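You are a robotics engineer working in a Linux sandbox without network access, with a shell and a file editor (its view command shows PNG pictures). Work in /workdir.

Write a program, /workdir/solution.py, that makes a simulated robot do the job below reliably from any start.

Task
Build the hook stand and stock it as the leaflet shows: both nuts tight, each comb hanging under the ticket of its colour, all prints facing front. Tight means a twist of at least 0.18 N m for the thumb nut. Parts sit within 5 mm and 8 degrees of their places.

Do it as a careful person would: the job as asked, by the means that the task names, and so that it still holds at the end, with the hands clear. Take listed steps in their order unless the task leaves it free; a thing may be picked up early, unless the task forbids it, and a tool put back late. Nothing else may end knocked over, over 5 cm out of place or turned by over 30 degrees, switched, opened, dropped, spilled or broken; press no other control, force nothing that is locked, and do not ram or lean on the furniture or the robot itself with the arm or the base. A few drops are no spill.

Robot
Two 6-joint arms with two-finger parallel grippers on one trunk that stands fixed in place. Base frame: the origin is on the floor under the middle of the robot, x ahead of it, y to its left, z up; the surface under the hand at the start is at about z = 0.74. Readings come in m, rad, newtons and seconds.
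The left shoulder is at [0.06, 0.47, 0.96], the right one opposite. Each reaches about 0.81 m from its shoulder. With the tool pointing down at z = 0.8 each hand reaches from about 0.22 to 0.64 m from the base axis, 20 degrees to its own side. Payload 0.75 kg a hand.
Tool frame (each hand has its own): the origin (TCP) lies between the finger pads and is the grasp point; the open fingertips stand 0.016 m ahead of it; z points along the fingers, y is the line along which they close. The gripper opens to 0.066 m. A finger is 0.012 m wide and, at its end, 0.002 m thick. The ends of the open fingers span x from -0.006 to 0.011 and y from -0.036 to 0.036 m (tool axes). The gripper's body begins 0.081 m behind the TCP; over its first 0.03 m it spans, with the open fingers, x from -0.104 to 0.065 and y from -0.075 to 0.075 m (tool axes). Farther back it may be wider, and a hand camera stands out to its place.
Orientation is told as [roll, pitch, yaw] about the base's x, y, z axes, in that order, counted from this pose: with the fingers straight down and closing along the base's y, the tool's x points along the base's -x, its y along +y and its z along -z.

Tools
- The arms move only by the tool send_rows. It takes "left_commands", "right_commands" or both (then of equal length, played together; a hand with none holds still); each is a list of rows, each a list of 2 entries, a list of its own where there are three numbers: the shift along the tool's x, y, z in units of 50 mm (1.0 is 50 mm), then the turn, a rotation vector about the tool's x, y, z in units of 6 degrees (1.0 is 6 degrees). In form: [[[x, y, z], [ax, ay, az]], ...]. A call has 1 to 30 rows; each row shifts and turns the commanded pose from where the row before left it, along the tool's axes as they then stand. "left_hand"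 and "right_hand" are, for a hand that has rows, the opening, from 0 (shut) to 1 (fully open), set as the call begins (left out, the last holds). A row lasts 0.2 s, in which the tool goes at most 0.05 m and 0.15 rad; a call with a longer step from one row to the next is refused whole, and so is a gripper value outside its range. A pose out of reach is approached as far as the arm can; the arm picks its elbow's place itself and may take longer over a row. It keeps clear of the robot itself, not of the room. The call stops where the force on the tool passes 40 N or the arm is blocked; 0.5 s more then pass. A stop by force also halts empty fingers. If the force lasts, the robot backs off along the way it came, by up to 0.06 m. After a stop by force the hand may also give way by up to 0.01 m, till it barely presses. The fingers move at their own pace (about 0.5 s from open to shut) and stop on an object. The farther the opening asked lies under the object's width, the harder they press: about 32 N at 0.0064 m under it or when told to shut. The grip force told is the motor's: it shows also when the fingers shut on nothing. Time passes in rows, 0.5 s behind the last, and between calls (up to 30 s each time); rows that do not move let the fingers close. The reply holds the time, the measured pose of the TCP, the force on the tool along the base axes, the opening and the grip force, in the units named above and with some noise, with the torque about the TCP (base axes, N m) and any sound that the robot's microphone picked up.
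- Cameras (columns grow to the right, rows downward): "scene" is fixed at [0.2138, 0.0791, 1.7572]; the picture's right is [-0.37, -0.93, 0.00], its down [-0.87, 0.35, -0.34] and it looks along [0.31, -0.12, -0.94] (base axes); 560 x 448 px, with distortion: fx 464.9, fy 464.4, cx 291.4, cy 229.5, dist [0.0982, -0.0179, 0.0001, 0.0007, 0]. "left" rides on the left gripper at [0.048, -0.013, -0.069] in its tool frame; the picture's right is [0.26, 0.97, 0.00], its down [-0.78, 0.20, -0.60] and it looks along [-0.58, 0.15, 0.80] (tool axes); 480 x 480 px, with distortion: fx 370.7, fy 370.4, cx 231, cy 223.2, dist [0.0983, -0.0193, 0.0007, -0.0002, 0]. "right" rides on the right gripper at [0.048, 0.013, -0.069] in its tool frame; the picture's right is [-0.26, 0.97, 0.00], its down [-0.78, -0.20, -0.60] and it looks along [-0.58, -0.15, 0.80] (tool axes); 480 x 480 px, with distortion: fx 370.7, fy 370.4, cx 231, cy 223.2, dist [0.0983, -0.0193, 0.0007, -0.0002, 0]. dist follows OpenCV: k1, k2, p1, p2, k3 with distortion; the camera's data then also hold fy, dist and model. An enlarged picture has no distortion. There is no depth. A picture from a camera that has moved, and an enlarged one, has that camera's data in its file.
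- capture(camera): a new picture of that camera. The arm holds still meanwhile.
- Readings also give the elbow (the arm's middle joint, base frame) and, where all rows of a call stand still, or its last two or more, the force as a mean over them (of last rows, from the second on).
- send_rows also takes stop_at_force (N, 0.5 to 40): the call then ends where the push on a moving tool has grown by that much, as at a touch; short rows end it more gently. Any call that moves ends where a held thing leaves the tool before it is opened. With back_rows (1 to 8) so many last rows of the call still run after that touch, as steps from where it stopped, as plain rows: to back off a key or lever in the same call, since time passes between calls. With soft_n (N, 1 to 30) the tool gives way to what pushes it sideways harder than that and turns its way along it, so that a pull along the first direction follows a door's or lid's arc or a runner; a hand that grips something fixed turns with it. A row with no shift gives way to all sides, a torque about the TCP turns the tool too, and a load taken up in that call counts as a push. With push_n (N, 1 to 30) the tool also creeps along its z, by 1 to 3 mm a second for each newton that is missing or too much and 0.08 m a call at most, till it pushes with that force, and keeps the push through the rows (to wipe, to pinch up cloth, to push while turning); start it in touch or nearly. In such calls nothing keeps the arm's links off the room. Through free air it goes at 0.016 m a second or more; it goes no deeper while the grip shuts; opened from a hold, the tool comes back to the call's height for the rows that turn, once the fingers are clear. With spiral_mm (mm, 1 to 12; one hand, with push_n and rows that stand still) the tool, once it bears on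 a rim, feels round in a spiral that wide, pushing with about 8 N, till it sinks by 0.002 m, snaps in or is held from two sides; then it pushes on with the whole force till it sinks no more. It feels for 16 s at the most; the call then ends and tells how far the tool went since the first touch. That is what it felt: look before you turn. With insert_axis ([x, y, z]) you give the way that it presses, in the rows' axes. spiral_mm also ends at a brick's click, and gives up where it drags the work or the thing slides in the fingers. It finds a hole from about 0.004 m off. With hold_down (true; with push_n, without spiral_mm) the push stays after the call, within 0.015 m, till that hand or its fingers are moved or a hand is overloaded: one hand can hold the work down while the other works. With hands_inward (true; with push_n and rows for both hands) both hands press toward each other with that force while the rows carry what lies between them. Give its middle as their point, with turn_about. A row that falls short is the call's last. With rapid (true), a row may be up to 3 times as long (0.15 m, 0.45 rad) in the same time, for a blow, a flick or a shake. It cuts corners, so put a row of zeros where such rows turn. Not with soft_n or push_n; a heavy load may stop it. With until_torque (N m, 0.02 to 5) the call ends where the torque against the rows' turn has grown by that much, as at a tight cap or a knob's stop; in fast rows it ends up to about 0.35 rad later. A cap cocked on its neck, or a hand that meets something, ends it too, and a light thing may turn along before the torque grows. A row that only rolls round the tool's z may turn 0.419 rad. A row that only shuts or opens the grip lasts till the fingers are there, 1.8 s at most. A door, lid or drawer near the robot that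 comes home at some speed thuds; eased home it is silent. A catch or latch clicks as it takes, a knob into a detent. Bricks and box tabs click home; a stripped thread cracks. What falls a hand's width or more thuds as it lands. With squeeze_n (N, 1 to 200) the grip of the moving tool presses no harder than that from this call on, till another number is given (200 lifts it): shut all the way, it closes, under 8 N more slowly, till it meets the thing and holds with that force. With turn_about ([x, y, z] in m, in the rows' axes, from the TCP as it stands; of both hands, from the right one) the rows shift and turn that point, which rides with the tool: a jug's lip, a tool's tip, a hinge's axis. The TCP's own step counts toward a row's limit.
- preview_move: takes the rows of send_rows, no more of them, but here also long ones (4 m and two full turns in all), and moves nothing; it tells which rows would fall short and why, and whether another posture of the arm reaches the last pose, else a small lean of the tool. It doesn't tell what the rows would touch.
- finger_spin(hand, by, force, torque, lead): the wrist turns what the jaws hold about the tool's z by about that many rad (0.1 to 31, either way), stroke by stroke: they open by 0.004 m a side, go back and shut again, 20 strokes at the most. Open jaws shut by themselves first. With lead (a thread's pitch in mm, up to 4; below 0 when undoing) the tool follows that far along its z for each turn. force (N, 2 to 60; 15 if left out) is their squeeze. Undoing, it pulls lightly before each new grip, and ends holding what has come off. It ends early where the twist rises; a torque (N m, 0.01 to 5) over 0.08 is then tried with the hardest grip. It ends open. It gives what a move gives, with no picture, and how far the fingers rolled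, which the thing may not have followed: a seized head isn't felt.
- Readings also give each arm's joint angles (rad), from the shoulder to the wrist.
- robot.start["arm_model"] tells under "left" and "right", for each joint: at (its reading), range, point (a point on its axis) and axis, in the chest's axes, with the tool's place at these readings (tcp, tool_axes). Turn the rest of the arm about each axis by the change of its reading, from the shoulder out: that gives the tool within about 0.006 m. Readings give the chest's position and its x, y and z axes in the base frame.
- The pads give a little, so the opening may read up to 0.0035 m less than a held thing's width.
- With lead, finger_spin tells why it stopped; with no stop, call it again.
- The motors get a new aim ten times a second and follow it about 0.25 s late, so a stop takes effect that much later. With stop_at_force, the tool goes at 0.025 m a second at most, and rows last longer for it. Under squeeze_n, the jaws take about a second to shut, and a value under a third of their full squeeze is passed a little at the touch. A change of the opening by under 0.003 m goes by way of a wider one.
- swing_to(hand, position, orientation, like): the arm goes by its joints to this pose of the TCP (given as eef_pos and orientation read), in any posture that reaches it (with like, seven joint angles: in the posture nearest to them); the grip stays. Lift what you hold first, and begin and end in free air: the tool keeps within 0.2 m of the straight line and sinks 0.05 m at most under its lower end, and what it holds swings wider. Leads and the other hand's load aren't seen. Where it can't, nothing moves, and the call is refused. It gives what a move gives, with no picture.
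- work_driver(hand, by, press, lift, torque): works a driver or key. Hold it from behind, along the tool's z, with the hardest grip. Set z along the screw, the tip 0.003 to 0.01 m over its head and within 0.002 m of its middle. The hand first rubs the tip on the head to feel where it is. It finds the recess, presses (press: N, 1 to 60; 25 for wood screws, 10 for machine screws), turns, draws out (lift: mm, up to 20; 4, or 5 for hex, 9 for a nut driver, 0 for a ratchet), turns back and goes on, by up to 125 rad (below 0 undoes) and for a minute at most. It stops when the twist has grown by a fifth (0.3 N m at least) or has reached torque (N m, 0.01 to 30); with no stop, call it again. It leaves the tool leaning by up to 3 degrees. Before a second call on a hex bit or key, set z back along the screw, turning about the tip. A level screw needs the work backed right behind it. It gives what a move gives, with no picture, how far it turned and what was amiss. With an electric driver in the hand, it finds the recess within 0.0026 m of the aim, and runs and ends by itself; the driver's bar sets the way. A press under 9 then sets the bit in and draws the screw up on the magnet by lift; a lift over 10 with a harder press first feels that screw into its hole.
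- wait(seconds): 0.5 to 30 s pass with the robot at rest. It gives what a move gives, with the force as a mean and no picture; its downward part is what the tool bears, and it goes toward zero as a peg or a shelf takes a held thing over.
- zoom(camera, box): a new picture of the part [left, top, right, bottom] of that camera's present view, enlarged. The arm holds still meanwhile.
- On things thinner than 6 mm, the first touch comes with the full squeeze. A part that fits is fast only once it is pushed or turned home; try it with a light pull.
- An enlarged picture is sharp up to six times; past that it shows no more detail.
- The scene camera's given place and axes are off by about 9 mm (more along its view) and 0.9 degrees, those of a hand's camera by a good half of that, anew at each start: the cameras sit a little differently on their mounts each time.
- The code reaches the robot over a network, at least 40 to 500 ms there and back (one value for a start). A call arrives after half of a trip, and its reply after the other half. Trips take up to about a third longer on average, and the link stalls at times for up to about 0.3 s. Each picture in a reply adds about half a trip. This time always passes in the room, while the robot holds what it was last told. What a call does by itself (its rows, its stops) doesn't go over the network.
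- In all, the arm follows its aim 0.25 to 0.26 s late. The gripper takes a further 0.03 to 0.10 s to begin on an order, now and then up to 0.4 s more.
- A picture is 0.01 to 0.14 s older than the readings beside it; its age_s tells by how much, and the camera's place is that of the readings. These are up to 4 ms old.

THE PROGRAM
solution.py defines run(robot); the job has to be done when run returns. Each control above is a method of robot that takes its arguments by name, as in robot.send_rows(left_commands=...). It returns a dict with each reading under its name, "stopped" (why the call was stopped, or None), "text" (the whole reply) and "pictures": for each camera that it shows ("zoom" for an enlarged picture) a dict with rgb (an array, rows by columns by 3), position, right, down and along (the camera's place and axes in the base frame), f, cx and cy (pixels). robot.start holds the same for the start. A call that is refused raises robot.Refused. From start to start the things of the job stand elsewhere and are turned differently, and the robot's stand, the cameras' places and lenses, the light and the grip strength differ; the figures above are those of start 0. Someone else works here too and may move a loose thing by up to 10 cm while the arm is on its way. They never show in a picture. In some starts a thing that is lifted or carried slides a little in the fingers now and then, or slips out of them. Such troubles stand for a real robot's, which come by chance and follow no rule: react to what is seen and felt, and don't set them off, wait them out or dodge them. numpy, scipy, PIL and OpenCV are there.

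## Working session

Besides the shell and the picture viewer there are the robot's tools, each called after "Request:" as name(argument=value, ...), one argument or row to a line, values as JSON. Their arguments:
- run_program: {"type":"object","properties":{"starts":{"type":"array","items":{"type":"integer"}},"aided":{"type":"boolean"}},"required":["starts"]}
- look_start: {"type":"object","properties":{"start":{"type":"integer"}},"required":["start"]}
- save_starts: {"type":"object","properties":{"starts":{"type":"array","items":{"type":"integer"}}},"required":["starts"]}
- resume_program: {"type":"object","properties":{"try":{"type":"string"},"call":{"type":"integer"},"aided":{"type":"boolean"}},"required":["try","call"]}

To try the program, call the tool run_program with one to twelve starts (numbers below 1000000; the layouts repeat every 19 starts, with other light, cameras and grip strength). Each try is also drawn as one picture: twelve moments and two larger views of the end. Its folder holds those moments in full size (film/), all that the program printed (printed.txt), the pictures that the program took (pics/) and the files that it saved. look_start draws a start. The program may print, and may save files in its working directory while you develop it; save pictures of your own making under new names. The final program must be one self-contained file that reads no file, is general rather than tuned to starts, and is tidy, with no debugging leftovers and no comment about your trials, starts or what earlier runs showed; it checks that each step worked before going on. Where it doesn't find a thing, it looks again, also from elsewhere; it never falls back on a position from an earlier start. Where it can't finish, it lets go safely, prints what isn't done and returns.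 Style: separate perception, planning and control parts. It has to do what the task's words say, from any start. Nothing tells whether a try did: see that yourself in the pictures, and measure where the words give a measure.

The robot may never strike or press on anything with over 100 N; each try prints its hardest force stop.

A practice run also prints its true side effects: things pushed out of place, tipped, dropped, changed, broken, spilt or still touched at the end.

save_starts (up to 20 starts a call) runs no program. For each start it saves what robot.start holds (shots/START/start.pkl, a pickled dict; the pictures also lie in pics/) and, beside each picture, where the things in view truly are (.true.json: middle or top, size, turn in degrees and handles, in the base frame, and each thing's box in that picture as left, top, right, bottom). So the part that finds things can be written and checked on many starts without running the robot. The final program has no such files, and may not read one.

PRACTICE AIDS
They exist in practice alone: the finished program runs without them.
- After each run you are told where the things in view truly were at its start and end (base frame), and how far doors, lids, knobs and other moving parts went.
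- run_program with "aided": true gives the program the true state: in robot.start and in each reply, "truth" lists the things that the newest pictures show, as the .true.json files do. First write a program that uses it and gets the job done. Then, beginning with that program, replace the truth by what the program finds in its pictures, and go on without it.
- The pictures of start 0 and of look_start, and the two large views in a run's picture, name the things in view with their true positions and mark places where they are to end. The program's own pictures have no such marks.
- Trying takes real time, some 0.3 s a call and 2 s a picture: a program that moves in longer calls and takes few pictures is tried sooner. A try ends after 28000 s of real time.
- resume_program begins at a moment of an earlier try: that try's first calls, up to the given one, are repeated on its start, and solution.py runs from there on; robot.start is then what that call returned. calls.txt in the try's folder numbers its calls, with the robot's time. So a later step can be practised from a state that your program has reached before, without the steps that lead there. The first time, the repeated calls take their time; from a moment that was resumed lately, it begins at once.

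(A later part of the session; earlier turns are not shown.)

```bash
cd /workdir && sed -n 68,90p src/b_parts.py && cat src/c_vision.py
```

```text
    card, knee = span(1.15), HOLE_TOP - 3
    solids = [box(card, span(26), (0, HOLE_LOW), colour), box(card, span(26), (HOLE_TOP, CARD_HEIGHT), colour),
              box((-5, -1.15), span(15), (12, 71), colour, edges=False)]
    for side in (-1, 1):
        solids.append(box(card, (side * 5.5, side * 26), (HOLE_LOW, knee), colour))
        solids.append(prism([(side * 26, knee), (side * 5.5, knee), (side * 2.5, HOLE_TOP), (side * 26, HOLE_TOP)],
                            0, card, colour))
    return Shape(solids)


def ticket_shape(colour):
    return Shape([box(span(1.4), span(23), (13.7, 41), colour), box(span(1.4), span(10), (0, 13.7), colour)])


def holder(middle, half, wall, top):
    return pocket(middle, half, wall, (MAT_TOP, top), (0.01, 0.01), HOLDER)


def left_mat_shape():
    solids = [box(MAT_X, MATS_Y[0], (0, MAT_TOP), MAT)]
    for middle in UPRIGHT_HOLDERS:
        solids += holder(middle, (11.2, 11.2), 2.8, 26)
    for middle in TICKET_HOLDERS:


# ======================================================================================
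# Perception: fitting the shapes' edges to pictures
# ======================================================================================

def camera_pose(picture):
    return trued(pose(picture["position"], np.column_stack([picture["right"], picture["down"], picture["along"]])))


class View:
    """One picture, with the frame of the camera that took it (x right, y down, z along)."""

    def __init__(self, picture, camera):
        self.camera = camera
        self.image = cv2.GaussianBlur(picture["rgb"].astype(np.float32), (0, 0), 0.8)
        self.focal = np.array([picture["f"], picture.get("fy", picture["f"])])
        self.centre = np.array([picture["cx"], picture["cy"]])
        self.radial = np.asarray(picture.get("dist", np.zeros(5)))[:2]
        self.size = np.array(self.image.shape[1::-1])
        self.field = self.flats(np.array([[6.0, 6.0], self.size - 7.0]))

    def stretch(self, flat):
        r2 = np.minimum((flat ** 2).sum(-1, keepdims=True), 3.0)
        return 1 + self.radial[0] * r2 + self.radial[1] * r2 ** 2

    def pixels(self, flat):
        return flat * self.stretch(flat) * self.focal + self.centre

    def flats(self, pixels):
        flat = bent = (np.asarray(pixels, float) - self.centre) / self.focal
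        for _ in range(4):
            flat = bent / self.stretch(flat)
        return flat

    def project(self, points):
        seen = apply(inv(self.camera.world), points)
        return self.pixels(seen[..., :2] / np.maximum(seen[..., 2:], 1e-3))

    def on_level(self, pixels, height):
        """Where the rays through these pixels meet a level plane."""
        T, flat = self.camera.world, self.flats(pixels)
        rays = flat @ T[:3, :2].T + T[:3, 2]
        return T[:3, 3] + rays * (height - T[2, 3]) / rays[..., 2:]

    def inside(self, pixels, margin=0.0):
        return ((pixels >= margin) & (pixels <= self.size - 1 - margin)).all(-1)

    def shows(self, points, margin=0.0):
        return (apply(inv(self.camera.world), points)[..., 2] > 0.02) & self.inside(self.project(points), margin)

    def sample(self, pixels):
        grid = np.ascontiguousarray(pixels, np.float32)
        return cv2.remap(self.image, grid, None, cv2.INTER_LINEAR, borderMode=cv2.BORDER_REPLICATE)


class Caster:
    """Tells, for rays of one camera, how far they get and which colour they should meet."""

    def __init__(self, camera_pose, things):
        to_camera = inv(camera_pose)
        planes, colours, hulls = [], [], []
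        for thing in things:
            T, shape = to_camera @ thing.world, thing.shape
            normals = shape.planes[..., :3] @ T[:3, :3].T
            planes.append(np.concatenate([normals, (shape.planes[..., 3] - normals @ T[:3, 3])[..., None]], -1))
            colours.append(shape.colours)
            hulls.append(apply(T, shape.hulls))
        self.planes = np.concatenate(planes).astype(np.float32)
        rise = self.planes[..., :3] @ to_camera[:3, 2]
        self.colours = np.concatenate(colours) * (0.58 + 0.42 * np.clip(rise, -0.4, 1))[..., None]
        hulls = np.concatenate(hulls)
        flat = hulls[..., :2] / np.maximum(hulls[..., 2:], 1e-4)
        self.low, self.high = flat.min(1), flat.max(1)
        self.low[(hulls[..., 2] < 1e-3).any(1)], self.high[(hulls[..., 2] < 1e-3).any(1)] = -9, 9
        self.low[(hulls[..., 2] < 1e-3).all(1)] = 99

    def cast(self, flat):
        depth, colour = np.full(len(flat), 9.0), np.tile(ROOM_GREY, (len(flat), 1))
        if not len(flat):
            return depth, colour
        near = np.nonzero((self.low < flat.max(0)).all(1) & (self.high > flat.min(0)).all(1))[0]
        low, high, x, y = self.low[near], self.high[near], flat[:, :1], flat[:, 1:]
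        ray, solid = np.nonzero((x > low[:, 0]) & (x < high[:, 0]) & (y > low[:, 1]) & (y < high[:, 1]))
        solid = near[solid]
        planes, aim = self.planes[solid], flat[ray].astype(np.float32)
        slope = planes[..., 0] * aim[:, :1] + planes[..., 1] * aim[:, 1:] + planes[..., 2]
        slope[slope == 0] = 1e-9
        reach = -planes[..., 3] / slope
        entries = np.where(slope < 0, reach, -np.inf)
        face, entry = entries.argmax(1), entries.max(1)
        hit = np.nonzero((entry < np.where(slope > 0, reach, np.inf).min(1)) & (entry > 2 * MM))[0]
        hit = hit[np.argsort(-entry[hit])]
        depth[ray[hit]], colour[ray[hit]] = entry[hit], self.colours[solid[hit], face[hit]]
        return depth, colour


class Edges:
    """Points along the edges of one thing that should show in one view, and what the picture has near them."""
    CANDIDATES = 4

    def __init__(self, view, thing, caster, spacing, limit):
        self.view, self.thing = view, thing
        shape, T = thing.shape, inv(view.camera.world) @ thing.world
        edge, fraction = self.spread(view, shape, T, spacing)
        start, end = shape.corners[shape.ends[edge, 0]], shape.corners[shape.ends[edge, 1]]
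        points = start + (end - start) * fraction[:, None]
        seen = apply(T, points)
        ahead = seen + unit(end - start) @ T[:3, :3].T * 1e-4
        flat = seen[:, :2] / seen[:, 2:]
        along = unit(view.pixels(ahead[:, :2] / ahead[:, 2:]) - view.pixels(flat))
        across = along[:, ::-1] * [1, -1]
        step = across * 1.3 / view.focal
        depth, colour = caster.cast(np.vstack([flat - step, flat + step, flat - step / 20, flat + step / 20]))
        depth, colour = depth.reshape(4, -1), colour.reshape(4, -1, 3)
        painted = shape.paint[edge].any(1)
        colour[0, painted] = shape.paint[edge[painted]]
        contrast = (colour[1] - colour[0]) / (colour[1] + colour[0] + 30).mean(1, keepdims=True)
        strength = np.linalg.norm(contrast, axis=1)
        sharp = painted | (np.abs(colour[3] - colour[2]).max(1) > 3)
        clear = (depth[2:].max(0) > seen[:, 2] - 0.4 * MM) & (depth[:2].min(0) > seen[:, 2] - 8 * MM)
        keep = np.nonzero(clear & sharp & (strength > 0.07))[0]
        if len(keep) > limit:
            keep = keep[np.linspace(0, len(keep) - 1, limit).astype(int)]
        self.edge, self.fraction, self.points = edge[keep], fraction[keep], points[keep]
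        self.pixels, self.across, self.along = view.pixels(flat[keep]), across[keep], along[keep]
        self.contrast, self.strength = unit(contrast[keep]), strength[keep]
        self.scale = view.focal[0] / seen[keep, 2]
        repeats = np.minimum(np.bincount(self.edge, minlength=1)[self.edge], 12)
        self.variance = 0.5 ** 2 + repeats * (0.07 * MM * self.scale) ** 2
        self.reach = self.response = self.offsets = self.weights = None

    @staticmethod
    def spread(view, shape, T, spacing):
        """Even steps in the picture along the edges that face the camera."""
        ends = apply(T, shape.corners)[shape.ends]
        facing = np.einsum("efk,ek->ef", shape.normals @ T[:3, :3].T, ends[:, 0]) < 0
        edge = np.nonzero(np.where(shape.outline_only, facing[:, 0] != facing[:, 1], facing.any(1)))[0]
        start, run = ends[edge, 0], ends[edge, 1] - ends[edge, 0]
        (left, top), (right, bottom) = view.field
        walls = np.array([[1, 0, -left], [-1, 0, right], [0, 1, -top], [0, -1, bottom], [0, 0, 1]])
        offset, slope = start @ walls.T - [0, 0, 0, 0, 0.02], run @ walls.T + 1e-12
        first = np.maximum(np.where(slope > 0, -offset / slope, 0).max(1), 0)
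        last = np.minimum(np.where(slope < 0, -offset / slope, 1).min(1), 1)
        shown = last > first
        edge, start, run, first, last = edge[shown], start[shown], run[shown], first[shown], last[shown]
        a, b = start + run * first[:, None], start + run * last[:, None]
        length = np.linalg.norm(a[:, :2] / a[:, 2:] - b[:, :2] / b[:, 2:], axis=1) * view.focal[0]
        count = np.where(length > 2.5, np.maximum(length // spacing, 1), 0).astype(int)
        which = np.repeat(np.arange(len(edge)), count)
        share = (np.arange(len(which)) - np.repeat(np.cumsum(count) - count, count) + 0.5) / count[which]
        share = share * a[which, 2] / (share * a[which, 2] + (1 - share) * b[which, 2])
        return edge[which], first[which] + share * (last - first)[which]

    def __len__(self):
        return len(self.points)

    def scan(self, reach):
        """How much the picture looks like the expected edge, at each pixel across it (0 to 1)."""
        self.reach = reach = int(np.ceil(reach)) + 1
        steps = np.arange(-reach - 1, reach + 2.0)
        line = self.pixels[:, None] + steps[:, None] * self.across[:, None]
        profile = sum(self.view.sample(line + k * self.along[:, None]) for k in (-1.5, 0, 1.5)) / 3
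        change = profile[:, 2:] - profile[:, :-2]
        match = np.einsum("nsk,nk->ns", change, self.contrast)
        agreement = np.maximum(match, 0) / (np.linalg.norm(change, axis=2) + 1e-3)
        rise = np.maximum(match, 0) * self.view.inside(line[:, 1:-1], 1)
        level = (profile[:, 2:] + profile[:, :-2]).mean(2) + 30
        relative = rise * agreement / level / np.minimum(0.05 + 0.25 * self.strength, 0.16)[:, None]
        self.response = relative ** 2 / (relative ** 2 + 0.6)
        before, middle, after = rise[:, :-2], rise[:, 1:-1], rise[:, 2:]
        peaks = np.where((middle > before) & (middle >= after), self.response[:, 1:-1], 0)
        best = np.argsort(-peaks, axis=1)[:, :self.CANDIDATES]
        before, middle, after = (np.take_along_axis(side, best, 1) for side in (before, middle, after))
        self.weights = np.take_along_axis(peaks, best, 1)
        self.offsets = best + 1 - reach + np.clip((after - before) / (4 * middle - 2 * (before + after) + 1e-6), -1, 1)

    def moved(self):
        """How far across its edge each point lies now from where the picture was scanned."""
        return ((self.view.project(apply(self.thing.world, self.points)) - self.pixels) * self.across).sum(1)

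    def gradient(self, frame, pivot):
        """Pixels across the edges for each unit of a twist of this frame, in the axes of its pivot."""
        sign = (frame in self.thing.chain()) - (frame in self.view.camera.chain())
        if not sign:
            return None
        T, points = self.view.camera.world, apply(self.thing.world, self.points)
        seen = (points - T[:3, 3]) @ T[:3, :3]
        flat = seen[:, :2] / seen[:, 2:]
        pull = np.column_stack([self.across, -(self.across * flat).sum(1)]) @ T[:3, :3].T
        pull *= sign * self.view.focal[0] * self.view.stretch(flat) / seen[:, 2:]
        axes = frame.world @ pivot
        return np.hstack([pull @ axes[:3, :3], cross(points - axes[:3, 3], pull) @ axes[:3, :3]])

    def matches(self, moved, tolerance):
        """For each point: the pixels to its likeliest edge in the picture, and the trust in that."""
        errors = self.offsets - moved[:, None]
        trust = self.weights / (1 + (errors / np.reshape(tolerance, (-1, 1))) ** 2) ** 2
        best = trust.argmax(1)[:, None]
        return np.take_along_axis(errors, best, 1)[:, 0], np.take_along_axis(trust, best, 1)[:, 0]


Doubt = namedtuple("Doubt", "sizes pivot")


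def doubt(shift_mm, turn_deg, pivot=np.eye(4)):
    """Standard deviations of a frame's place, along and about the axes of a pivot that is fixed in it."""
    return Doubt(np.concatenate([np.broadcast_to(shift_mm, 3) * MM, np.broadcast_to(turn_deg, 3) * DEG]), pivot)


class Fit:
    """Moves the free frames, each within its doubt, till the edges of the things lie on those in the views.

    Edges whose place in a view hangs on one of the pending frames are left out.
    """

    def __init__(self, views, subjects, scenery, free, pending=(), limit=250):
        self.views, self.subjects, self.scenery, self.limit = views, subjects, scenery, limit
        self.frames, self.pending = list(free), set(pending)
        self.doubts = np.concatenate([unsure.sizes for unsure in free.values()])
        self.pivots = [unsure.pivot for unsure in free.values()]
        self.priors = self.state()
        self.edges, self.normal, self.seen = [], np.eye(len(self.doubts)), {}

    def state(self):
        return [frame.local.copy() for frame in self.frames]

    def restore(self, state):
        for frame, local in zip(self.frames, state):
            frame.local = local.copy()

    def sample(self):
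        self.edges = []
        for view in self.views:
            things = [thing for thing in self.subjects if self.matters(view, thing)]
            if things:
                caster = Caster(view.camera.world, [thing for thing in self.scenery if self.in_sight(view, thing)])
                self.edges += [Edges(view, thing, caster, 6, self.limit) for thing in things]
        self.edges = [edges for edges in self.edges if len(edges) >= 3]
        return bool(self.edges)

    def matters(self, view, thing):
        between = set(thing.chain()) ^ set(view.camera.chain())
        return not between & self.pending and not between.isdisjoint(self.frames) and self.in_sight(view, thing)

    @staticmethod
    def in_sight(view, thing):
        corners = apply(inv(view.camera.world) @ thing.world, thing.shape.bounds)
        low, high = view.field
        flat, depth = corners[:, :2], corners[:, 2:]
        return (depth > 0).any() and (flat > low * depth).any(0).all() and (flat < high * depth).any(0).all()

    def jacobian(self, edges):
        """Pixels across the edges for each standard deviation of each free frame."""
        result = np.zeros((len(edges), len(self.doubts)))
        for i, (frame, pivot) in enumerate(zip(self.frames, self.pivots)):
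            gradient = edges.gradient(frame, pivot)
            if gradient is not None:
                result[:, 6 * i:6 * i + 6] = gradient
        return result * self.doubts

    def step(self, change):
        for frame, pivot, twist in zip(self.frames, self.pivots, (change * self.doubts).reshape(-1, 6)):
            frame.local = trued(frame.local @ pivot @ pose(twist[:3], rot(twist[3:])) @ inv(pivot))

    def drift(self):
        moves = [inv(prior @ pivot) @ frame.local @ pivot
                 for prior, frame, pivot in zip(self.priors, self.frames, self.pivots)]
        return np.concatenate([twist_between(np.eye(4), move) for move in moves]) / self.doubts

    def search(self, keep):
        """The best few changes from a coarse search, two principal directions at a time."""
        jacobian = np.vstack([self.jacobian(edges) for edges in self.edges])
        power, axes = np.linalg.eigh(jacobian.T @ jacobian / len(jacobian))
        sizes, axes = np.sqrt(np.maximum(power[::-1], 1e-12)), axes[:, ::-1]
        reach = int(min(3.0 * np.percentile(np.linalg.norm(jacobian, axis=1), 85) + 4, 200))
        for edges in self.edges:
            edges.scan(reach)
        thin = slice(None, None, 1 + len(jacobian) // 350)
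        response = np.vstack([edges.response for edges in self.edges])[thin].astype(np.float32)
        effect = (jacobian @ axes)[thin].astype(np.float32)
        rows = np.arange(len(response)) * (response.shape[1] + 2)
        beam = np.zeros((1, len(sizes)))
        for first in range(0, 6, 2):
            if sizes[first] < 1.0:
                break
            slack = max(1.2, 0.6 * np.linalg.norm(sizes[first + 2:]), sizes[first] / 12)
            table = cv2.dilate(response, np.ones((1, 2 * int(slack) + 1), np.uint8))
            table = cv2.GaussianBlur(table, (0, 1), slack / 2)
            table = np.pad(table - 0.6 * table.mean(1, keepdims=True), ((0, 0), (1, 1)))
            counts = [int(min(3 * sizes[k] / slack, 30)) for k in (first, first + 1)]
            grid = np.array(list(itertools.product(*(np.linspace(-3, 3, 2 * n + 1) * (n > 0) for n in counts))))
            trials = np.repeat(beam, len(grid), 0)
            trials[:, first:first + 2] = np.tile(grid, (len(beam), 1))
            columns = trials[:, :first + 2].astype(np.float32) @ effect[:, :first + 2].T + reach + 2.5
            scores = table.ravel()[rows + np.clip(columns, 0, table.shape[1] - 1).astype(np.int32)].mean(1)
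            scores -= 0.004 * (trials ** 2).sum(1)
            beam = []
            while len(beam) < keep + 2 and scores.max() > -9:
                beam.append(trials[scores.argmax()])
                scores[np.linalg.norm((trials - beam[-1]) * sizes, axis=1) < 2 * slack] = -99
            beam = np.array(beam)
        return beam[:keep] @ axes.T

    def refine(self, tolerances):
        """Gauss-Newton steps with ever stricter matches; gives the share of edge points that were found."""
        if not self.sample():
            return 0.0
        for edges in self.edges:
            edges.scan(2 * tolerances[0] + 2)
        jacobians = [self.jacobian(edges) for edges in self.edges]
        for tolerance in tolerances:
            self.normal, pull = np.eye(len(self.doubts)), -self.drift()
            for edges, jacobian in zip(self.edges, jacobians):
                errors, trust = edges.matches(edges.moved(), np.hypot(tolerance, 0.2 * MM * edges.scale))
                weighted = jacobian.T * trust / (edges.variance + (tolerance / 3) ** 2)
                self.normal += weighted @ jacobian
                pull += weighted @ errors
            self.step(np.linalg.solve(self.normal, pull))
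        return self.support()

    def solve(self, tries=3):
        if not self.sample():
            return self
        start, results = self.state(), []
        for change in self.search(tries) if tries else [0.0]:
            self.restore(start)
            self.step(change)
            support = self.refine((5, 4, 3, 2, 1.5))
            results.append((support - 0.003 * (self.drift() ** 2).sum(), self.state()))
            if support > 0.75:
                break
        self.restore(max(results, key=lambda result: result[0])[1])
        self.refine((2.5, 1.5, 1.2, 1.0))
        return self

    def chosen(self, thing, view):
        return [edges for edges in self.edges if thing in (None, edges.thing) and view in (None, edges.view)]

    def support(self, thing=None, view=None):
        """Share of the edge points (of one thing, in one view) that lie on a fitting edge in the pictures."""
        trust = [edges.matches(edges.moved(), np.hypot(2.5, 0.5 * MM * edges.scale))[1]
                 for edges in self.chosen(thing, view)]
        return float(np.minimum(np.concatenate(trust) * 1.4, 1).mean()) if trust else 0.0

    def count(self, thing=None, view=None):
        return sum(map(len, self.chosen(thing, view)))

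    def foresee(self):
        """What these views would tell if their edges showed as they should."""
        self.sample()
        information = np.zeros_like(self.normal)
        for edges in self.edges:
            jacobian = self.jacobian(edges)
            information += (jacobian.T * np.minimum(edges.strength, 0.6) / (edges.variance + 1)) @ jacobian
        return information

    def spread(self, thing, other, point):
        """Standard deviations of the place of a point of one thing against another (base axes)."""
        effect = np.zeros((6, len(self.doubts)))
        for i, (frame, pivot) in enumerate(zip(self.frames, self.pivots)):
            T = frame.world @ pivot
            block = np.kron(np.eye(2), T[:3, :3])
            block[:3, 3:] = cross(T[:3, :3].T, apply(thing.world, point) - T[:3, 3]).T
            effect[:, 6 * i:6 * i + 6] = block * ((frame in thing.chain()) - (frame in other.chain()))
        effect *= self.doubts
        return np.sqrt(np.diag(effect @ np.linalg.solve(self.normal, effect.T)))


def fit_in_turn(views, subjects, scenery, free, order):
    """Finds some of the free frames one after the other, and then fits them all together."""
    together = Fit(views, subjects, scenery, free)
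    for i, frame in enumerate(order):
        Fit(views, subjects, scenery, {frame: free[frame]}, order[i + 1:]).solve()
    together.refine((3, 2, 1.5, 1.2, 1.0))
    return together


# ======================================================================================
# Perception: finding a thing by its colour and outline
# ======================================================================================

def tones(rgb):
    """Colours as a complex number whose angle is the hue and whose size is the depth of the colour."""
    red, green, blue = np.moveaxis(np.log(np.asarray(rgb, np.float32) + 12), -1, 0)
    return (red - green) / 2 ** 0.5 + 1j * (red + green - 2 * blue) / 6 ** 0.5


def colour_gain(view, scenery):
    """What the picture's channels must be multiplied by to show the known things in their own colours."""
    grid = np.stack(np.meshgrid(*(np.linspace(3, size - 4, 30) for size in view.size)), -1)
    _, expected = Caster(view.camera.world, scenery).cast(view.flats(grid.reshape(-1, 2)))
    known = (expected.mean(1) > 70) & (expected != ROOM_GREY).any(1)
    seen = view.sample(grid).reshape(-1, 3)[known] + 1
    return np.median(expected[known] / seen, 0) if known.sum() > 20 else np.ones(3)


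def likeness(rgb, colour):
    """From -1 to 1: whether each pixel has this colour rather than another of the kit or the table."""
    seen, own, light = tones(rgb), tones(colour), np.mean(rgb, -1)
    if abs(own) < 0.1:
        return np.clip(np.minimum((0.13 - np.abs(seen)) / 0.04, (light - 140) / 20), -1, 1)
    rival = np.min([np.abs(np.angle(seen / tones(paint))) for paint in PALETTE if paint != colour], 0)
    least = min(0.5 if abs(np.angle(own / tones(WOOD))) < 0.9 else 0.17, 0.6 * abs(own))
    tests = (rival - np.abs(np.angle(seen / own))) / 0.1, (np.abs(seen) - least) / 0.05, (light - 25) / 10
    return np.clip(np.min(tests, 0), -1, 1)


def silhouette(view, placed, corner=(0, 0), size=None, scale=1.0):
    """A mask of where these (shape, pose) pairs lie in a window of the view."""
    mask = np.zeros(tuple(view.size if size is None else size)[::-1], np.uint8)
    to_camera = inv(view.camera.world)
    for shape, T in placed:
        hulls = apply(to_camera @ T, shape.hulls)
        for hull in hulls[(hulls[..., 2] > 0.02).all(1)]:
            outline = (view.pixels(hull[:, :2] / hull[:, 2:]) * scale - corner).clip(-4000, 4000)
            cv2.fillConvexPoly(mask, cv2.convexHull(np.int32(outline * 16)), 1, shift=4)
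    return mask


def sightings(view, evidence, shape, lies, ground, count=4):
    """The likeliest poses of a shape that lies on the ground in one of these ways."""
    _, _, boxes, middles = cv2.connectedComponentsWithStats(np.uint8(cv2.blur(evidence, (3, 3)) > 0.3))
    found = []
    for blob in 1 + np.argsort(-boxes[1:, 4])[:4]:
        spot = view.on_level(middles[blob], TABLE_HEIGHT + 10 * MM)
        pixels = shape.radius * view.focal[0] / apply(inv(view.camera.world), spot)[2]
        if boxes[blob, 2:4].max() < 0.25 * pixels:
            continue
        scale = min(1.0, 50 / pixels)
        half, middle = int(pixels * scale * 1.5) + 6, np.round(middles[blob] * scale).astype(int)
        small = cv2.resize(evidence, None, fx=scale, fy=scale, interpolation=cv2.INTER_AREA)
        window = np.pad(small, 2 * half + 2)[middle[1] + 2:, middle[0] + 2:][:4 * half, :4 * half] + 0.15
        for lie, yaw in itertools.product(lies, range(0, 360, 4 if shape.radius > 0.1 else 12)):
            T = pose((*spot[:2], ground(spot)), about_z(yaw * DEG)) @ lie
            mask = silhouette(view, [(shape, T)], middle - half, (2 * half, 2 * half), scale)
            _, score, _, best = cv2.minMaxLoc(cv2.matchTemplate(window, np.float32(mask), cv2.TM_CCORR))
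            there = view.on_level(middles[blob] + (np.array(best) - half) / scale, spot[2])
            if score > 0.2 * mask.sum() > 0:
                found.append((score ** 2 / mask.sum() / scale ** 2, shifted(T, there - spot)))
    chosen = []
    for _, T in sorted(found, key=lambda entry: -entry[0]):
        gaps = [gap_between(T, other) for other in chosen]
        if len(chosen) < count and all(shift > 0.02 or turn > 0.3 for shift, turn in gaps):
            chosen.append(T)
    return chosen
```

```bash
cd /workdir && cat src/d_eyes.py
```

```text
# ======================================================================================
# Perception: keeping the world up to date with the robot's cameras
# ======================================================================================

class Eyes:
    """Takes pictures and measures from them where the kit, its parts and the hands are."""
    SEEN, SURE, FIELD = 0.4, 0.55, 0.13

    def __init__(self, robot, world, arms):
        self.robot, self.world, self.arms = robot, world, arms
        pictures = robot.start["pictures"]
        self.scene_camera = Frame("scene camera", camera_pose(pictures["scene"]))
        self.lenses = {arm: View(pictures[arm.side], arm.camera) for arm in arms}
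        self.lenses[None] = View(pictures["scene"], self.scene_camera)

    def scenery(self):
        return self.world.things() + [frame for arm in self.arms for frame in arm.body]

    def take(self, arm, reply):
        picture = next(iter(reply["pictures"].values()))
        if arm:
            arm.read_picture(picture)
        return View(picture, self.lenses[arm].camera)

    def capture(self, arm=None):
        """A whole picture of a hand's camera, or of the scene camera."""
        return self.take(arm, self.robot.capture(camera=arm.side if arm else "scene"))

    def box(self, arm, point, field):
        """The part of a camera's picture that shows a field of this width round a point."""
        lens = self.lenses[arm]
        depth = max(apply(inv(lens.camera.world), point)[2], 0.02)
        half = np.clip(field / depth * lens.focal[0] / lens.size[1], 1 / 6, 1) * lens.size / 2
        middle = np.clip(lens.project(point), half, lens.size - half)
        return np.concatenate([middle - half, middle + half])

    def zooms(self, arm, points, field):
        """Enlarged pictures that together show those of the points which the camera can see."""
        views = []
        for point in points:
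            if self.lenses[arm].shows(point) and not any(view.shows(point, 60) for view in views):
                box = np.round(self.box(arm, point, field)).astype(int).tolist()
                views.append(self.take(arm, self.robot.zoom(camera=arm.side if arm else "scene", box=box)))
        return views

    def foreseen(self, arm, points):
        """Views, without pictures, like those that enlarging these points would give."""
        lens, views = self.lenses[arm], []
        for point in points:
            if lens.shows(point) and not any(view.shows(point, 60) for view in views):
                box, view = self.box(arm, point, self.FIELD), copy.copy(lens)
                times = lens.size[0] / (box[2] - box[0])
                view.focal, view.centre = lens.focal * times, (lens.centre - box[:2]) * times
                view.field = lens.flats(box.reshape(2, 2))
                views.append(view)
        return views

    def doubt_of(self, part, scale=1.0):
        """How far a part may be from where it was last known: in the fingers, in a place, or lying loose."""
        spin = np.array([0, 0, 15 * (part.kind == "nut")])
        if part.place is None:
            turn = spin + (1.2, 2.0 * scale, 1.2)
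            return doubt(np.multiply((1.5, 0.5, 1.5), scale), turn, inv(part.local) @ pose(PINCH))
        if part.place.depth:
            sway = np.array([0.8, 0.8, 0]) * (part.kind == "bar")
            return doubt((sway + 0.7) * scale, spin + 1.5 * scale, pose(part.tips.mean(0)))
        level = inv(part.world) @ pose(apply(part.world, part.shape.balance))
        shift = 2.5 * scale
        turn = spin[2] or shift * MM / part.shape.radius / DEG
        if tilt_of(part.world) < 3 * DEG:
            return doubt((shift, shift, 0.2), (0.1, 0.1, turn), level)
        return doubt((shift, shift, 2.5), (5, 5, 1.5 * turn), level)

    def measure(self, views, focus=(), scale=1.0):
        """Fits the hands that took these views and the parts in focus to all that stands firm."""
        world = self.world
        arms = [arm for arm in self.arms if any(view.camera is arm.camera for view in views)]
        firm = [part for part in world.known() if part.place and (part.place.depth or part is world.base)]
        firm = [part for part in firm if any(Fit.in_sight(view, part) for view in views)]
        loose = [part for part in focus if part not in firm or scale > 1]
        free = {part: self.doubt_of(part, 0.4 if part is world.base else 1.0) for part in firm}
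        free.update({arm.hand: arm.calibration.uncertainty(arm.joints) for arm in arms})
        free.update({part: self.doubt_of(part, scale) for part in loose})
        if not free:
            raise Trouble("nothing known is in sight")
        order = [world.base] * (world.base in firm and world.base not in loose) + [arm.hand for arm in arms]
        order += [part for part in focus[::-1] if part in free and part not in order]
        before = {frame: frame.local for frame in free}
        fit = fit_in_turn(views, world.mats + list(dict.fromkeys(firm + loose)), self.scenery(), free, order)
        fit.seen = {part: fit.support(part) for part in {*focus, *firm}}
        for arm in arms:
            self.learn(arm, fit, [view for view in views if view.camera is arm.camera])
        for part in fit.seen:
            if not (part in focus or part is world.base) or not self.convinces(part, fit.seen[part]):
                part.local = before[part]
            world.settle(part)
        return fit

    def convinces(self, part, support):
        """A part that is felt between the fingers need not be seen as well as others."""
        return support >= (self.SEEN if part.place else 0.25)

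    def learn(self, arm, fit, views):
        support = max(fit.support(view=view) for view in views)
        if support > 0.3:
            sure = fit.spread(arm.hand, self.world.table, np.zeros(3)) < Calibration.NOISE * 1.5
            arm.calibration.learn(arm.joints, arm.hand.world, support > 0.45 and sure.all())
        arm.place_frames()

    def sight(self, views, part, others=()):
        """Measures a part, more widely if it does not quite fit where it should be; tells whether it was seen."""
        start = part.local
        support = self.measure(views, [part, *others]).seen[part]
        if support < self.SURE:
            near, part.local = part.local, start
            wide = self.measure(views, [part], 3.5).seen[part]
            if wide < support + 0.06:
                part.local = near
            else:
                support = wide
        return self.convinces(part, support)

    def calibrate(self, arm, looks):
        """Finds the camera's place on the hand from the open fingers, then the arm's errors from each look."""
        views = [view for view, _ in looks]
        fit = Fit(views, arm.fingers, arm.fingers, {arm.camera: doubt(3.3, 0.4)}).solve()
        now, supports = arm.joints, []
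        for view, arm.joints in looks:
            arm.place_frames()
            supports.append(self.measure([view]).support(view=view))
        arm.joints = now
        arm.place_frames()
        return fit.support() > 0.3 and np.median(supports) > 0.45

    def find_kit(self):
        """Finds the two grey mats on the wooden table, and sets the scene camera right by them."""
        view, world, cell = self.capture(), self.world, 5 * MM
        ground = np.stack(np.meshgrid(np.arange(0, 1.1, cell), np.arange(-0.9, 0.9, cell), TABLE_HEIGHT), -1)[:, :, 0]
        colours = view.sample(view.project(ground))
        warmth = tones(colours).imag + 0.35 * np.log(colours.mean(-1) + 12)
        around = np.stack(np.meshgrid(np.arange(-0.17, 0.27, cell), np.arange(-0.5, 0.5, cell)), -1)
        best = []
        for yaw in range(-12, 13, 3):
            x, y = np.moveaxis(around @ about_z(yaw * DEG)[:2, :2] / MM, -1, 0)
            outside = np.min([np.max([MAT_X[0] - x, x - MAT_X[1], low - y, y - high], 0) for low, high in MATS_Y], 0)
            pattern = (outside > 0) * (outside < 30) * 2.0 - (outside <= 0)
            scores = cv2.matchTemplate(np.float32(warmth), np.float32(pattern), cv2.TM_CCOEFF)
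            _, score, _, (column, row) = cv2.minMaxLoc(scores)
            best.append((score, pose(ground[row, column] - [*around[0, 0], 0], about_z(yaw * DEG))))
        world.table.local = max(best, key=lambda entry: entry[0])[1]
        for kind in KINDS:
            for part, place in zip(world.of_kind(kind), world.holders(kind)):
                world.put(part, place)
        subjects = world.things()[1:]
        free = {world.table: doubt((8, 8, 0.01), (0.01, 0.01, 1.5)), self.scene_camera: doubt((6, 6, 9), 0.7)}
        if Fit([view], subjects, self.scenery(), free).solve().support() < self.SEEN:
            raise Trouble("the kit's mats were not found")
        views = self.overview()
        Fit(views, subjects, self.scenery(), {self.scene_camera: doubt(4, 0.3)}).solve()
        return views

    def overview(self):
        """Enlarged pictures of the whole work place."""
        spots = apply(self.world.table.world, np.array([(40, 330, 20), (40, -10, 0), (30, -340, 20)]) * MM)
        return [view for spot in spots for view in self.zooms(None, [spot], 0.52)]

    def colour_shares(self, views, part, colours):
        """For each colour, how many pixels of the part's place show it, and how many pixels that place has."""
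        pixels = []
        for view in views:
            rows, columns = np.nonzero(cv2.erode(silhouette(view, [(part.shape, part.world)]), np.ones((3, 3))))
            spots = np.column_stack([columns, rows])[::1 + len(rows) // 300]
            if len(spots):
                own, scene = (Caster(view.camera.world, things).cast(view.flats(spots))[0]
                              for things in ([part], self.scenery()))
                spots = spots[(own < 8) & (own < scene + MM)]
                pixels.append(view.image[spots[:, 1], spots[:, 0]] * colour_gain(view, self.scenery()))
        pixels = np.vstack([np.zeros((0, 3)), *pixels])
        return np.array([(likeness(pixels, colour) > 0).sum() for colour in colours]), len(pixels)

    def check_holders(self, views):
        """Sorts out which colour stands in which holder, and which holders are empty."""
        world = self.world
        for kind in ("comb", "ticket"):
            parts = world.of_kind(kind)
            places = [part.place for part in parts]
            counts = [self.colour_shares(views, part, COLOURS.values()) for part in parts]
            shares = np.array([count / (total + 10) for count, total in counts])
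            order = max(itertools.permutations(range(len(parts))), key=lambda row: shares[row, range(len(row))].sum())
            for part, index in zip(parts, order):
                world.put(part, places[index])
        for part in world.known():
            if self.absent(views, part):
                world.lose(part)

    def absent(self, views, part):
        """Whether these views should show a part at its place and do not."""
        fit = Fit(views, [part], self.scenery(), {part: self.doubt_of(part)}).solve()
        absent = fit.count() > 10 and fit.support() < self.SEEN
        if absent or part.place.depth:
            fit.restore(fit.priors)
        return absent

    def search(self, views, part):
        """Looks for a part wherever it may lie in these views; tells how well the best find fits them."""
        world, found = self.world, [(0.0, None)]
        world.lose(part)
        maps = [self.evidence(view, part) for view in views]
        for lies in ([part.lies[:1]] if part is world.base else [part.lies[:1], part.lies[1:]]):
            poses = [T for view, evidence in zip(views, maps)
                     for T in sightings(view, evidence, part.shape, lies, world.ground)]
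            for T in poses:
                world.lay(part, T)
                fit = Fit(views, [part], self.scenery(), {part: self.doubt_of(part, 2.0)}).solve()
                if fit.count() > 10 and fit.support() > self.SEEN:
                    (count,), total = self.colour_shares(views, part, [part.shape.colour])
                    found += [(fit.support() * min(1.0, 0.5 + count / total), part.world)] if count > 0.2 * total else []
            world.lose(part)
            if part.kind != "hook" and max(score for score, _ in found) > 0.7:
                break
        score, T = max(found, key=lambda entry: entry[0])
        if score:
            world.lay(part, T)
        return score

    def evidence(self, view, part):
        """Where the picture has the part's colour on the table without a known thing to account for it."""
        world = self.world
        evidence = likeness(view.image * colour_gain(view, self.scenery()), part.shape.colour)
        known = [thing for thing in self.scenery() if thing is not world.table and thing not in world.mats]
        alike = [thing for thing in known if likeness(thing.shape.colour, part.shape.colour) > 0]
        hidden = silhouette(view, [(thing.shape, thing.world) for thing in known]) > 0
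        evidence[hidden] = np.maximum(evidence[hidden], -0.15)
        evidence[cv2.dilate(silhouette(view, [(thing.shape, thing.world) for thing in alike]), np.ones((5, 5))) > 0] = -0.3
        pixels = np.stack(np.meshgrid(*map(np.arange, view.size)), -1)
        x, y, _ = np.moveaxis(apply(inv(world.table.world), view.on_level(pixels, TABLE_HEIGHT + 10 * MM)) / MM, -1, 0)
        evidence[(x < TABLE_FRONT - 10) | (x > 265) | (y < TABLE_END - 5) | (y > 530)] = -0.3
        return np.float32(evidence)
```

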